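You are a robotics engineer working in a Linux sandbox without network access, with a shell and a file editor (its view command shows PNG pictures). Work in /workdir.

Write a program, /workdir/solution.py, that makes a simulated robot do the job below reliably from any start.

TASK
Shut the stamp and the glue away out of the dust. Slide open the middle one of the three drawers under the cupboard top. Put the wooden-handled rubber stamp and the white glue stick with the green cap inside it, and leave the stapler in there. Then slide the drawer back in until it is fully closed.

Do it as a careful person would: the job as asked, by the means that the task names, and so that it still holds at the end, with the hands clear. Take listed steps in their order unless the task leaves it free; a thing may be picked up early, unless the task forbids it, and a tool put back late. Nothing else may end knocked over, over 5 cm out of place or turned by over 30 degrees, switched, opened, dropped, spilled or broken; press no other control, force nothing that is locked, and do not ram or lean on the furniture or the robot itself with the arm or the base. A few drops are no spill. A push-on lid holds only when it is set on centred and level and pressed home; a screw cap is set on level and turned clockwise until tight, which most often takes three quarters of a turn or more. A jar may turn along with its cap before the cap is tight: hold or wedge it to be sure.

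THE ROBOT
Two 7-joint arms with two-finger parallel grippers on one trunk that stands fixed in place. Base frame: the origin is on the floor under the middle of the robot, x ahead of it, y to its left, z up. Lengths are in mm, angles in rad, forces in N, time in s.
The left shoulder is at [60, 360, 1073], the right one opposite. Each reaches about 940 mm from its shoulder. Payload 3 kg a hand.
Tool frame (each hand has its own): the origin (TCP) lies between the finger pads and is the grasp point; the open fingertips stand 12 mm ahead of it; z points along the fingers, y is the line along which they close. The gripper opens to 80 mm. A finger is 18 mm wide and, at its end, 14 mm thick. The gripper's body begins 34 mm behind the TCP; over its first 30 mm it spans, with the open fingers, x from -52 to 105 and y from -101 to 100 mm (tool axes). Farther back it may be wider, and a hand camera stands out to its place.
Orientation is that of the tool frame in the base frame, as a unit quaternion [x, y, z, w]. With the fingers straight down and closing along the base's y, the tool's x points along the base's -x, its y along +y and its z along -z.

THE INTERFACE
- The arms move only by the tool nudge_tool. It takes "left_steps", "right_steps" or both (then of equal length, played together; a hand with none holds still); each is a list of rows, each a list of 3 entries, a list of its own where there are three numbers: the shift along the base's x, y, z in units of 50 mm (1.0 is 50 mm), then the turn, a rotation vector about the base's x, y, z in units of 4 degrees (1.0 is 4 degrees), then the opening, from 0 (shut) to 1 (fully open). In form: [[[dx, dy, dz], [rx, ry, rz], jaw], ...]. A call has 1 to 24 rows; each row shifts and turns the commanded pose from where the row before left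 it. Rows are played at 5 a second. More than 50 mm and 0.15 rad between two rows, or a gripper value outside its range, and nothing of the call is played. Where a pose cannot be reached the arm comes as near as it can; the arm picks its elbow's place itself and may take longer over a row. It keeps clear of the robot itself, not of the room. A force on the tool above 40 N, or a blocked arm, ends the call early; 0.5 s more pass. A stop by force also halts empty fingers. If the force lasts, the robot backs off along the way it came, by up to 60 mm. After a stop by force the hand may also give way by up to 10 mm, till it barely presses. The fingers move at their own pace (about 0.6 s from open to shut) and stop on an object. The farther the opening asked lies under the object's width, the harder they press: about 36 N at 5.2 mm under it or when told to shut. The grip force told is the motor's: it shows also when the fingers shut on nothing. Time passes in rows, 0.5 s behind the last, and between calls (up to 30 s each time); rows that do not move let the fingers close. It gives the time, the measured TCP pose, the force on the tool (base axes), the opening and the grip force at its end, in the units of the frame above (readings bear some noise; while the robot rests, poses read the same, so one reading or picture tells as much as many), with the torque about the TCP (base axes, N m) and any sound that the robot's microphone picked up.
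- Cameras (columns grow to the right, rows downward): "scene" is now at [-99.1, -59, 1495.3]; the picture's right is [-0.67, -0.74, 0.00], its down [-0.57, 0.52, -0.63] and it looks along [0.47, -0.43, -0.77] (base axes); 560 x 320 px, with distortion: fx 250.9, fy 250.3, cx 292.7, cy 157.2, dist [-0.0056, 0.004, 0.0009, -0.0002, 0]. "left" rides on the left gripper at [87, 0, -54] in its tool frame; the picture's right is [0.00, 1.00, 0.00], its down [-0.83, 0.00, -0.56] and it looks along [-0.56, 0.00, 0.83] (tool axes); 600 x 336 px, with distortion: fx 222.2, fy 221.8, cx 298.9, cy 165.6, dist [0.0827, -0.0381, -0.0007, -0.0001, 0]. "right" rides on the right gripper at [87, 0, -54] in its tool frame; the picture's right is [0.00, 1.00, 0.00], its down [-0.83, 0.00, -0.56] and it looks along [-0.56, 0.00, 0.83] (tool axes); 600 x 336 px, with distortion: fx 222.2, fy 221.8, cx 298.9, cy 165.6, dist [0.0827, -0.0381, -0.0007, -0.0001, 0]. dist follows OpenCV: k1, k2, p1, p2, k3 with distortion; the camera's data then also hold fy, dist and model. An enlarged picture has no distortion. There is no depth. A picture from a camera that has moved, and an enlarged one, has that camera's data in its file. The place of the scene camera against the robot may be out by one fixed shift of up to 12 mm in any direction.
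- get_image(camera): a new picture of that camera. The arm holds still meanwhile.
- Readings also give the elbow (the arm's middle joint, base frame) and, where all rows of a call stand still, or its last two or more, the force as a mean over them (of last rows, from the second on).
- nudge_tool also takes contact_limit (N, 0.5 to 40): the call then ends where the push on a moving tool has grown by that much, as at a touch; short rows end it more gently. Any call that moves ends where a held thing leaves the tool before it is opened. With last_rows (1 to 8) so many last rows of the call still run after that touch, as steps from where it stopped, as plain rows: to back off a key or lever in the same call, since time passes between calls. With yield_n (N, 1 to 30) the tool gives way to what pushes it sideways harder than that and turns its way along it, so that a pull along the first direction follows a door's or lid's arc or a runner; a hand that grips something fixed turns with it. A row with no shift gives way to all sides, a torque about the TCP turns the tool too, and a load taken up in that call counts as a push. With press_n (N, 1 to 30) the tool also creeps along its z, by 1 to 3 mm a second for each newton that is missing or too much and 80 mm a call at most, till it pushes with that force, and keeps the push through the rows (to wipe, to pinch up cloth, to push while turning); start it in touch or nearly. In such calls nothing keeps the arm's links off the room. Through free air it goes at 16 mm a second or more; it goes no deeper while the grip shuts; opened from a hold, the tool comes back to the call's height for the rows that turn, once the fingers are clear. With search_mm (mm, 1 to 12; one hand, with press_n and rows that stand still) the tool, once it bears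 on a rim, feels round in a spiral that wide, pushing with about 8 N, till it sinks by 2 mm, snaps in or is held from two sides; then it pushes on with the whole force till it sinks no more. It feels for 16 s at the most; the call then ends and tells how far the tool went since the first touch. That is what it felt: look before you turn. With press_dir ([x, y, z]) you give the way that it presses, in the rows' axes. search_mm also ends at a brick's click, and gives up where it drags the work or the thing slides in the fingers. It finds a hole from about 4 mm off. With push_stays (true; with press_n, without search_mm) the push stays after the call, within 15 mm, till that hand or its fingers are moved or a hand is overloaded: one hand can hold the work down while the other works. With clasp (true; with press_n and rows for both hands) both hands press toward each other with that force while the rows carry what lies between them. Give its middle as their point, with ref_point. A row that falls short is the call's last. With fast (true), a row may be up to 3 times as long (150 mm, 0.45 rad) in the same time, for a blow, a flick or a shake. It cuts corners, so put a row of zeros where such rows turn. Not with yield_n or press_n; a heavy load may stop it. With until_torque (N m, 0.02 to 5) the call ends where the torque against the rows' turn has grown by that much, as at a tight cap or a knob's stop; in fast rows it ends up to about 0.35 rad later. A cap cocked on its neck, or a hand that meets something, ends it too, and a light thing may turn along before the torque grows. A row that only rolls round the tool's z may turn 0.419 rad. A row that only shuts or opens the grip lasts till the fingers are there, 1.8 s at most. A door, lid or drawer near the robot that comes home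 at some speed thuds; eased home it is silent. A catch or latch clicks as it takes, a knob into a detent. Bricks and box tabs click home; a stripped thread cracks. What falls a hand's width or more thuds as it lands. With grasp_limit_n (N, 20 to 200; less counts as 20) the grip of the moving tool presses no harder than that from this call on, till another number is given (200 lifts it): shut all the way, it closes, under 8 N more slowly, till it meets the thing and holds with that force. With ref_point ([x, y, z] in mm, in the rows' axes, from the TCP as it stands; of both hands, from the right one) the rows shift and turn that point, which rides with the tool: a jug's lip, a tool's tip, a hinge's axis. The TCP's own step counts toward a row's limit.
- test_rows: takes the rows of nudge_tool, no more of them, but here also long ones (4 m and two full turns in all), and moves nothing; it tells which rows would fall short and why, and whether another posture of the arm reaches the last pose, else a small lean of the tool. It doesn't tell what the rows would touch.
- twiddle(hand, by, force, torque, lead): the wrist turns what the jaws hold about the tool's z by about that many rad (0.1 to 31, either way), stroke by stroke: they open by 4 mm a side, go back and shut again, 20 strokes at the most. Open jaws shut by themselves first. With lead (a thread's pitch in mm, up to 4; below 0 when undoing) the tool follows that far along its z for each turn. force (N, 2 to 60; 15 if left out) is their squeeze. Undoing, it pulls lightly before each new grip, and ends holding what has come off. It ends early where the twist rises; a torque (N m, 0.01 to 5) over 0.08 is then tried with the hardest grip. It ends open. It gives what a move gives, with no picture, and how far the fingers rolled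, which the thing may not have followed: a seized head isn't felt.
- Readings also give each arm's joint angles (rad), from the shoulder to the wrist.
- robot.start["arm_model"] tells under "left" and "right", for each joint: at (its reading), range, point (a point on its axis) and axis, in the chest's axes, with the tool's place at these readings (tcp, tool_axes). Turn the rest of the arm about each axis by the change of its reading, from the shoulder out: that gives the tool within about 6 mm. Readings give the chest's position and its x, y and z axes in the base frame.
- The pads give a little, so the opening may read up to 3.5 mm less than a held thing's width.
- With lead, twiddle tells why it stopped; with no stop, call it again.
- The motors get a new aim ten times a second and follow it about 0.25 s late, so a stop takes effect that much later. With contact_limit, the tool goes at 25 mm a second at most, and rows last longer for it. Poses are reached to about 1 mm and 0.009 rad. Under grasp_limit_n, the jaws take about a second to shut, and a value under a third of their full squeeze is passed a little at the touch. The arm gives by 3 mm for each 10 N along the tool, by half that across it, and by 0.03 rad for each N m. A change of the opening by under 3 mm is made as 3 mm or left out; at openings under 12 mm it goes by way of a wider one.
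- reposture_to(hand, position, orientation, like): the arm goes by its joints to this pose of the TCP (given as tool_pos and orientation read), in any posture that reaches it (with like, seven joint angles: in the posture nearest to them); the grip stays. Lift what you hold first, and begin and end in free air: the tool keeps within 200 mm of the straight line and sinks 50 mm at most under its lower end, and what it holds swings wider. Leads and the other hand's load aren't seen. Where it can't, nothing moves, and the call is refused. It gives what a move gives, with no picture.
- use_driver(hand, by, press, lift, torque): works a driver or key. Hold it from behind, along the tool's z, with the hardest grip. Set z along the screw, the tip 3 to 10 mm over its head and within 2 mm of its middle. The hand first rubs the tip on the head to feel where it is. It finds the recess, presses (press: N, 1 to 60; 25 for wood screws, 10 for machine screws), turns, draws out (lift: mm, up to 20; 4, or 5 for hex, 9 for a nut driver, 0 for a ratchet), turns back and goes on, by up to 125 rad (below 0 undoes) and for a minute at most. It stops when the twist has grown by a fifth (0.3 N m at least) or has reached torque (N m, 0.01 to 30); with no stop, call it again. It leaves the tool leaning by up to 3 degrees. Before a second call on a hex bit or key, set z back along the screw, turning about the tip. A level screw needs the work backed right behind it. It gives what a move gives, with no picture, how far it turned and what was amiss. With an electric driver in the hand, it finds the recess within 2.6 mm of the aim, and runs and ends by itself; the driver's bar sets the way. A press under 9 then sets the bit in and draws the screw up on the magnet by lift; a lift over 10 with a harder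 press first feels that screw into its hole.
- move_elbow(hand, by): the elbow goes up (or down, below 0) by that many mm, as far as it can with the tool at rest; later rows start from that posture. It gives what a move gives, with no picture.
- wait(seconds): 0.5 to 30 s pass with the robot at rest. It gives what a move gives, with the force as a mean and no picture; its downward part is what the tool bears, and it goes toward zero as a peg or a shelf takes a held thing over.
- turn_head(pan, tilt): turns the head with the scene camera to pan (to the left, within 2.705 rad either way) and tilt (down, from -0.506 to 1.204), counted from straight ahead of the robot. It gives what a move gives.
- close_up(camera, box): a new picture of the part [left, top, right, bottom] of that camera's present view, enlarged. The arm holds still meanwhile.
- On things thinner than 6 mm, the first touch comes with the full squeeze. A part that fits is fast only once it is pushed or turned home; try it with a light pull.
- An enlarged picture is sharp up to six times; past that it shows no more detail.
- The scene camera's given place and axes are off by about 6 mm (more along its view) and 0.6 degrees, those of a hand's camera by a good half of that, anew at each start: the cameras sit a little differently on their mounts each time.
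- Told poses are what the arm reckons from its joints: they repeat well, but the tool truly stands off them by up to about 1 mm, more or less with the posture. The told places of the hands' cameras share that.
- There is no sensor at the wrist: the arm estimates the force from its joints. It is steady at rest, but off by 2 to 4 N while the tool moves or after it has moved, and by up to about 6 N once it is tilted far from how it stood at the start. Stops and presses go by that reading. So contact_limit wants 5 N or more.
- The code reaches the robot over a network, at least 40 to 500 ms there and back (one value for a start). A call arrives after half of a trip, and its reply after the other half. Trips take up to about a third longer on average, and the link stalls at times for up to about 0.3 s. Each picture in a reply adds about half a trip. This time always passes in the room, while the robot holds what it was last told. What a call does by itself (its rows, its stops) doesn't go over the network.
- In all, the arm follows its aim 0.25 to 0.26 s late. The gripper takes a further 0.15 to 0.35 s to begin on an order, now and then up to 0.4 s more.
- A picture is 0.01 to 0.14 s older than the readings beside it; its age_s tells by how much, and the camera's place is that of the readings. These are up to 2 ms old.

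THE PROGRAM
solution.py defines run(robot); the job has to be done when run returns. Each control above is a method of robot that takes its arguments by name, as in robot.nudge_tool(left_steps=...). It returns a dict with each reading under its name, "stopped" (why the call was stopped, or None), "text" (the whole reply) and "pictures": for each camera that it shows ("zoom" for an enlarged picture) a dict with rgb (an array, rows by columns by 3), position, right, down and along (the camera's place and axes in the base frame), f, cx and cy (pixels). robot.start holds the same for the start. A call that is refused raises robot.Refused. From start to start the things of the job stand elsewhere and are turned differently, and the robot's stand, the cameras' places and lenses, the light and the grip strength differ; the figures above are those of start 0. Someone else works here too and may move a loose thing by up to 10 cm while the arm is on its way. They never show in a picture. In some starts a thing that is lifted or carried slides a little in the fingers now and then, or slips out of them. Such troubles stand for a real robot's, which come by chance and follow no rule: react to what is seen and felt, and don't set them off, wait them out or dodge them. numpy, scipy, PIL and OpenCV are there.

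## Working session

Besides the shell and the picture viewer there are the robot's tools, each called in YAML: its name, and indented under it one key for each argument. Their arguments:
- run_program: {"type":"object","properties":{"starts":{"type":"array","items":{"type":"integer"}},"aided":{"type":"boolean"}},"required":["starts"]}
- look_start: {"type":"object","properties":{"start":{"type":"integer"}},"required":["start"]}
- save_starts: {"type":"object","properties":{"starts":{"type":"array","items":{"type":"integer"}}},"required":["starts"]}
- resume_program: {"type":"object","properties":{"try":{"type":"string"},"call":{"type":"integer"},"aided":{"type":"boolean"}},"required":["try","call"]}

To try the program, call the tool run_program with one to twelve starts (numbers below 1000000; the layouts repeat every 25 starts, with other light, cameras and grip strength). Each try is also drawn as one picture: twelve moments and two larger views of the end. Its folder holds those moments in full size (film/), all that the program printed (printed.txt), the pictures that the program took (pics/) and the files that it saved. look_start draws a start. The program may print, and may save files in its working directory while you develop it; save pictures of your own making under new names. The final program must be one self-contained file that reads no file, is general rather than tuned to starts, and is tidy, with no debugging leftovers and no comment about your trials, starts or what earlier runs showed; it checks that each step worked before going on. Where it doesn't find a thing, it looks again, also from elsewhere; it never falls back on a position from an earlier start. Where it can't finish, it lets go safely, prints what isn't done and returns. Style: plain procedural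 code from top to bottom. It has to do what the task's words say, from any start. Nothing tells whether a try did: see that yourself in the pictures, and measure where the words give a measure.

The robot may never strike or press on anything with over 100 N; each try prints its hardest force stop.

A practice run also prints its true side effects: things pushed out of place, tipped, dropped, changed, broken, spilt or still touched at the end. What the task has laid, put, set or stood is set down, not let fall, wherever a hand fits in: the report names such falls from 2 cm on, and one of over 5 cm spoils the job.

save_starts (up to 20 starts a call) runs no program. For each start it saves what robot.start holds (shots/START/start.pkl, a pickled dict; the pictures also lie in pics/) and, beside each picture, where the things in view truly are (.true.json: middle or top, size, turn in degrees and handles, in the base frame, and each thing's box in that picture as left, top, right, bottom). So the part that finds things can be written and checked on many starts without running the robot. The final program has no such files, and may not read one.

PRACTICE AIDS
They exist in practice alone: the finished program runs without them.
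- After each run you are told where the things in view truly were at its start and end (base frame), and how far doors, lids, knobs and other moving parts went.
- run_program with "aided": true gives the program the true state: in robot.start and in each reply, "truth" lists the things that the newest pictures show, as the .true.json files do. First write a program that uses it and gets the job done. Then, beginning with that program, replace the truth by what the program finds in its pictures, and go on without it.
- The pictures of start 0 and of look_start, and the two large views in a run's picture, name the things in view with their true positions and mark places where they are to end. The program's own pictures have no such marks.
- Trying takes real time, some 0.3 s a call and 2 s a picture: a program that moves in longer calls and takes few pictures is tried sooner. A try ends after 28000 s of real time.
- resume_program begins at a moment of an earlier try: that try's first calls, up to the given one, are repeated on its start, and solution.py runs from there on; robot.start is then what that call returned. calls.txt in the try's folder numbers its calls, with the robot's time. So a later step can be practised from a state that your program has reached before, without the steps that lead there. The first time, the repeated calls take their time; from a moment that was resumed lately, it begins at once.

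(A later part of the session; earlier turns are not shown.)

View /workdir/dev/a.png

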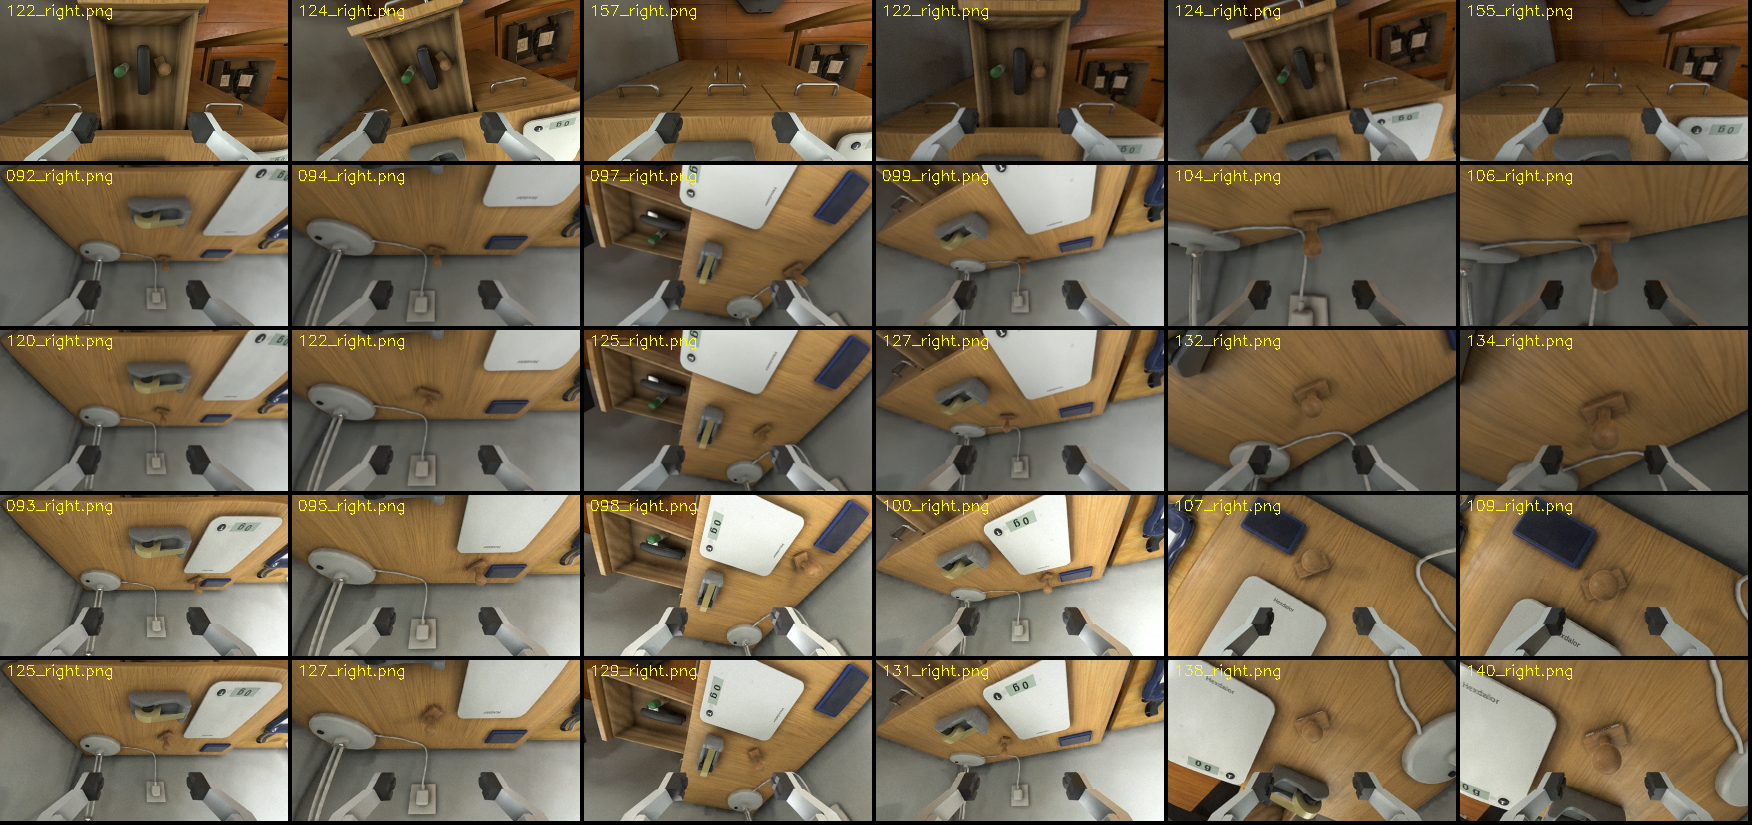

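```bash
cd /workdir && cmp solution.py runs/042_start175/solution.py && cmp solution.py runs/044_start199/solution.py && echo same; echo "printed199=[$(cat runs/044_start199/printed.txt)]"; grep -n -i "truth\|pickle\|open(\|debug\|trial\|earlier\|start [0-9]" solution.py; grep -n "^import\|^from\|print(" solution.py; wc -l solution.py
```

```text
same
printed199=[]
10:import cv2
11:import numpy as np
12:from scipy import ndimage
13:from scipy.spatial.transform import Rotation
1306:        print("Stopped:", trouble)
1310:            print("The hands could not be freed:", refusal)
1313:            print(f"Not done: the {name} was not seen in the drawer.")
1315:        print("Not done: the drawer was not seen fully closed.")
1315 solution.py
```

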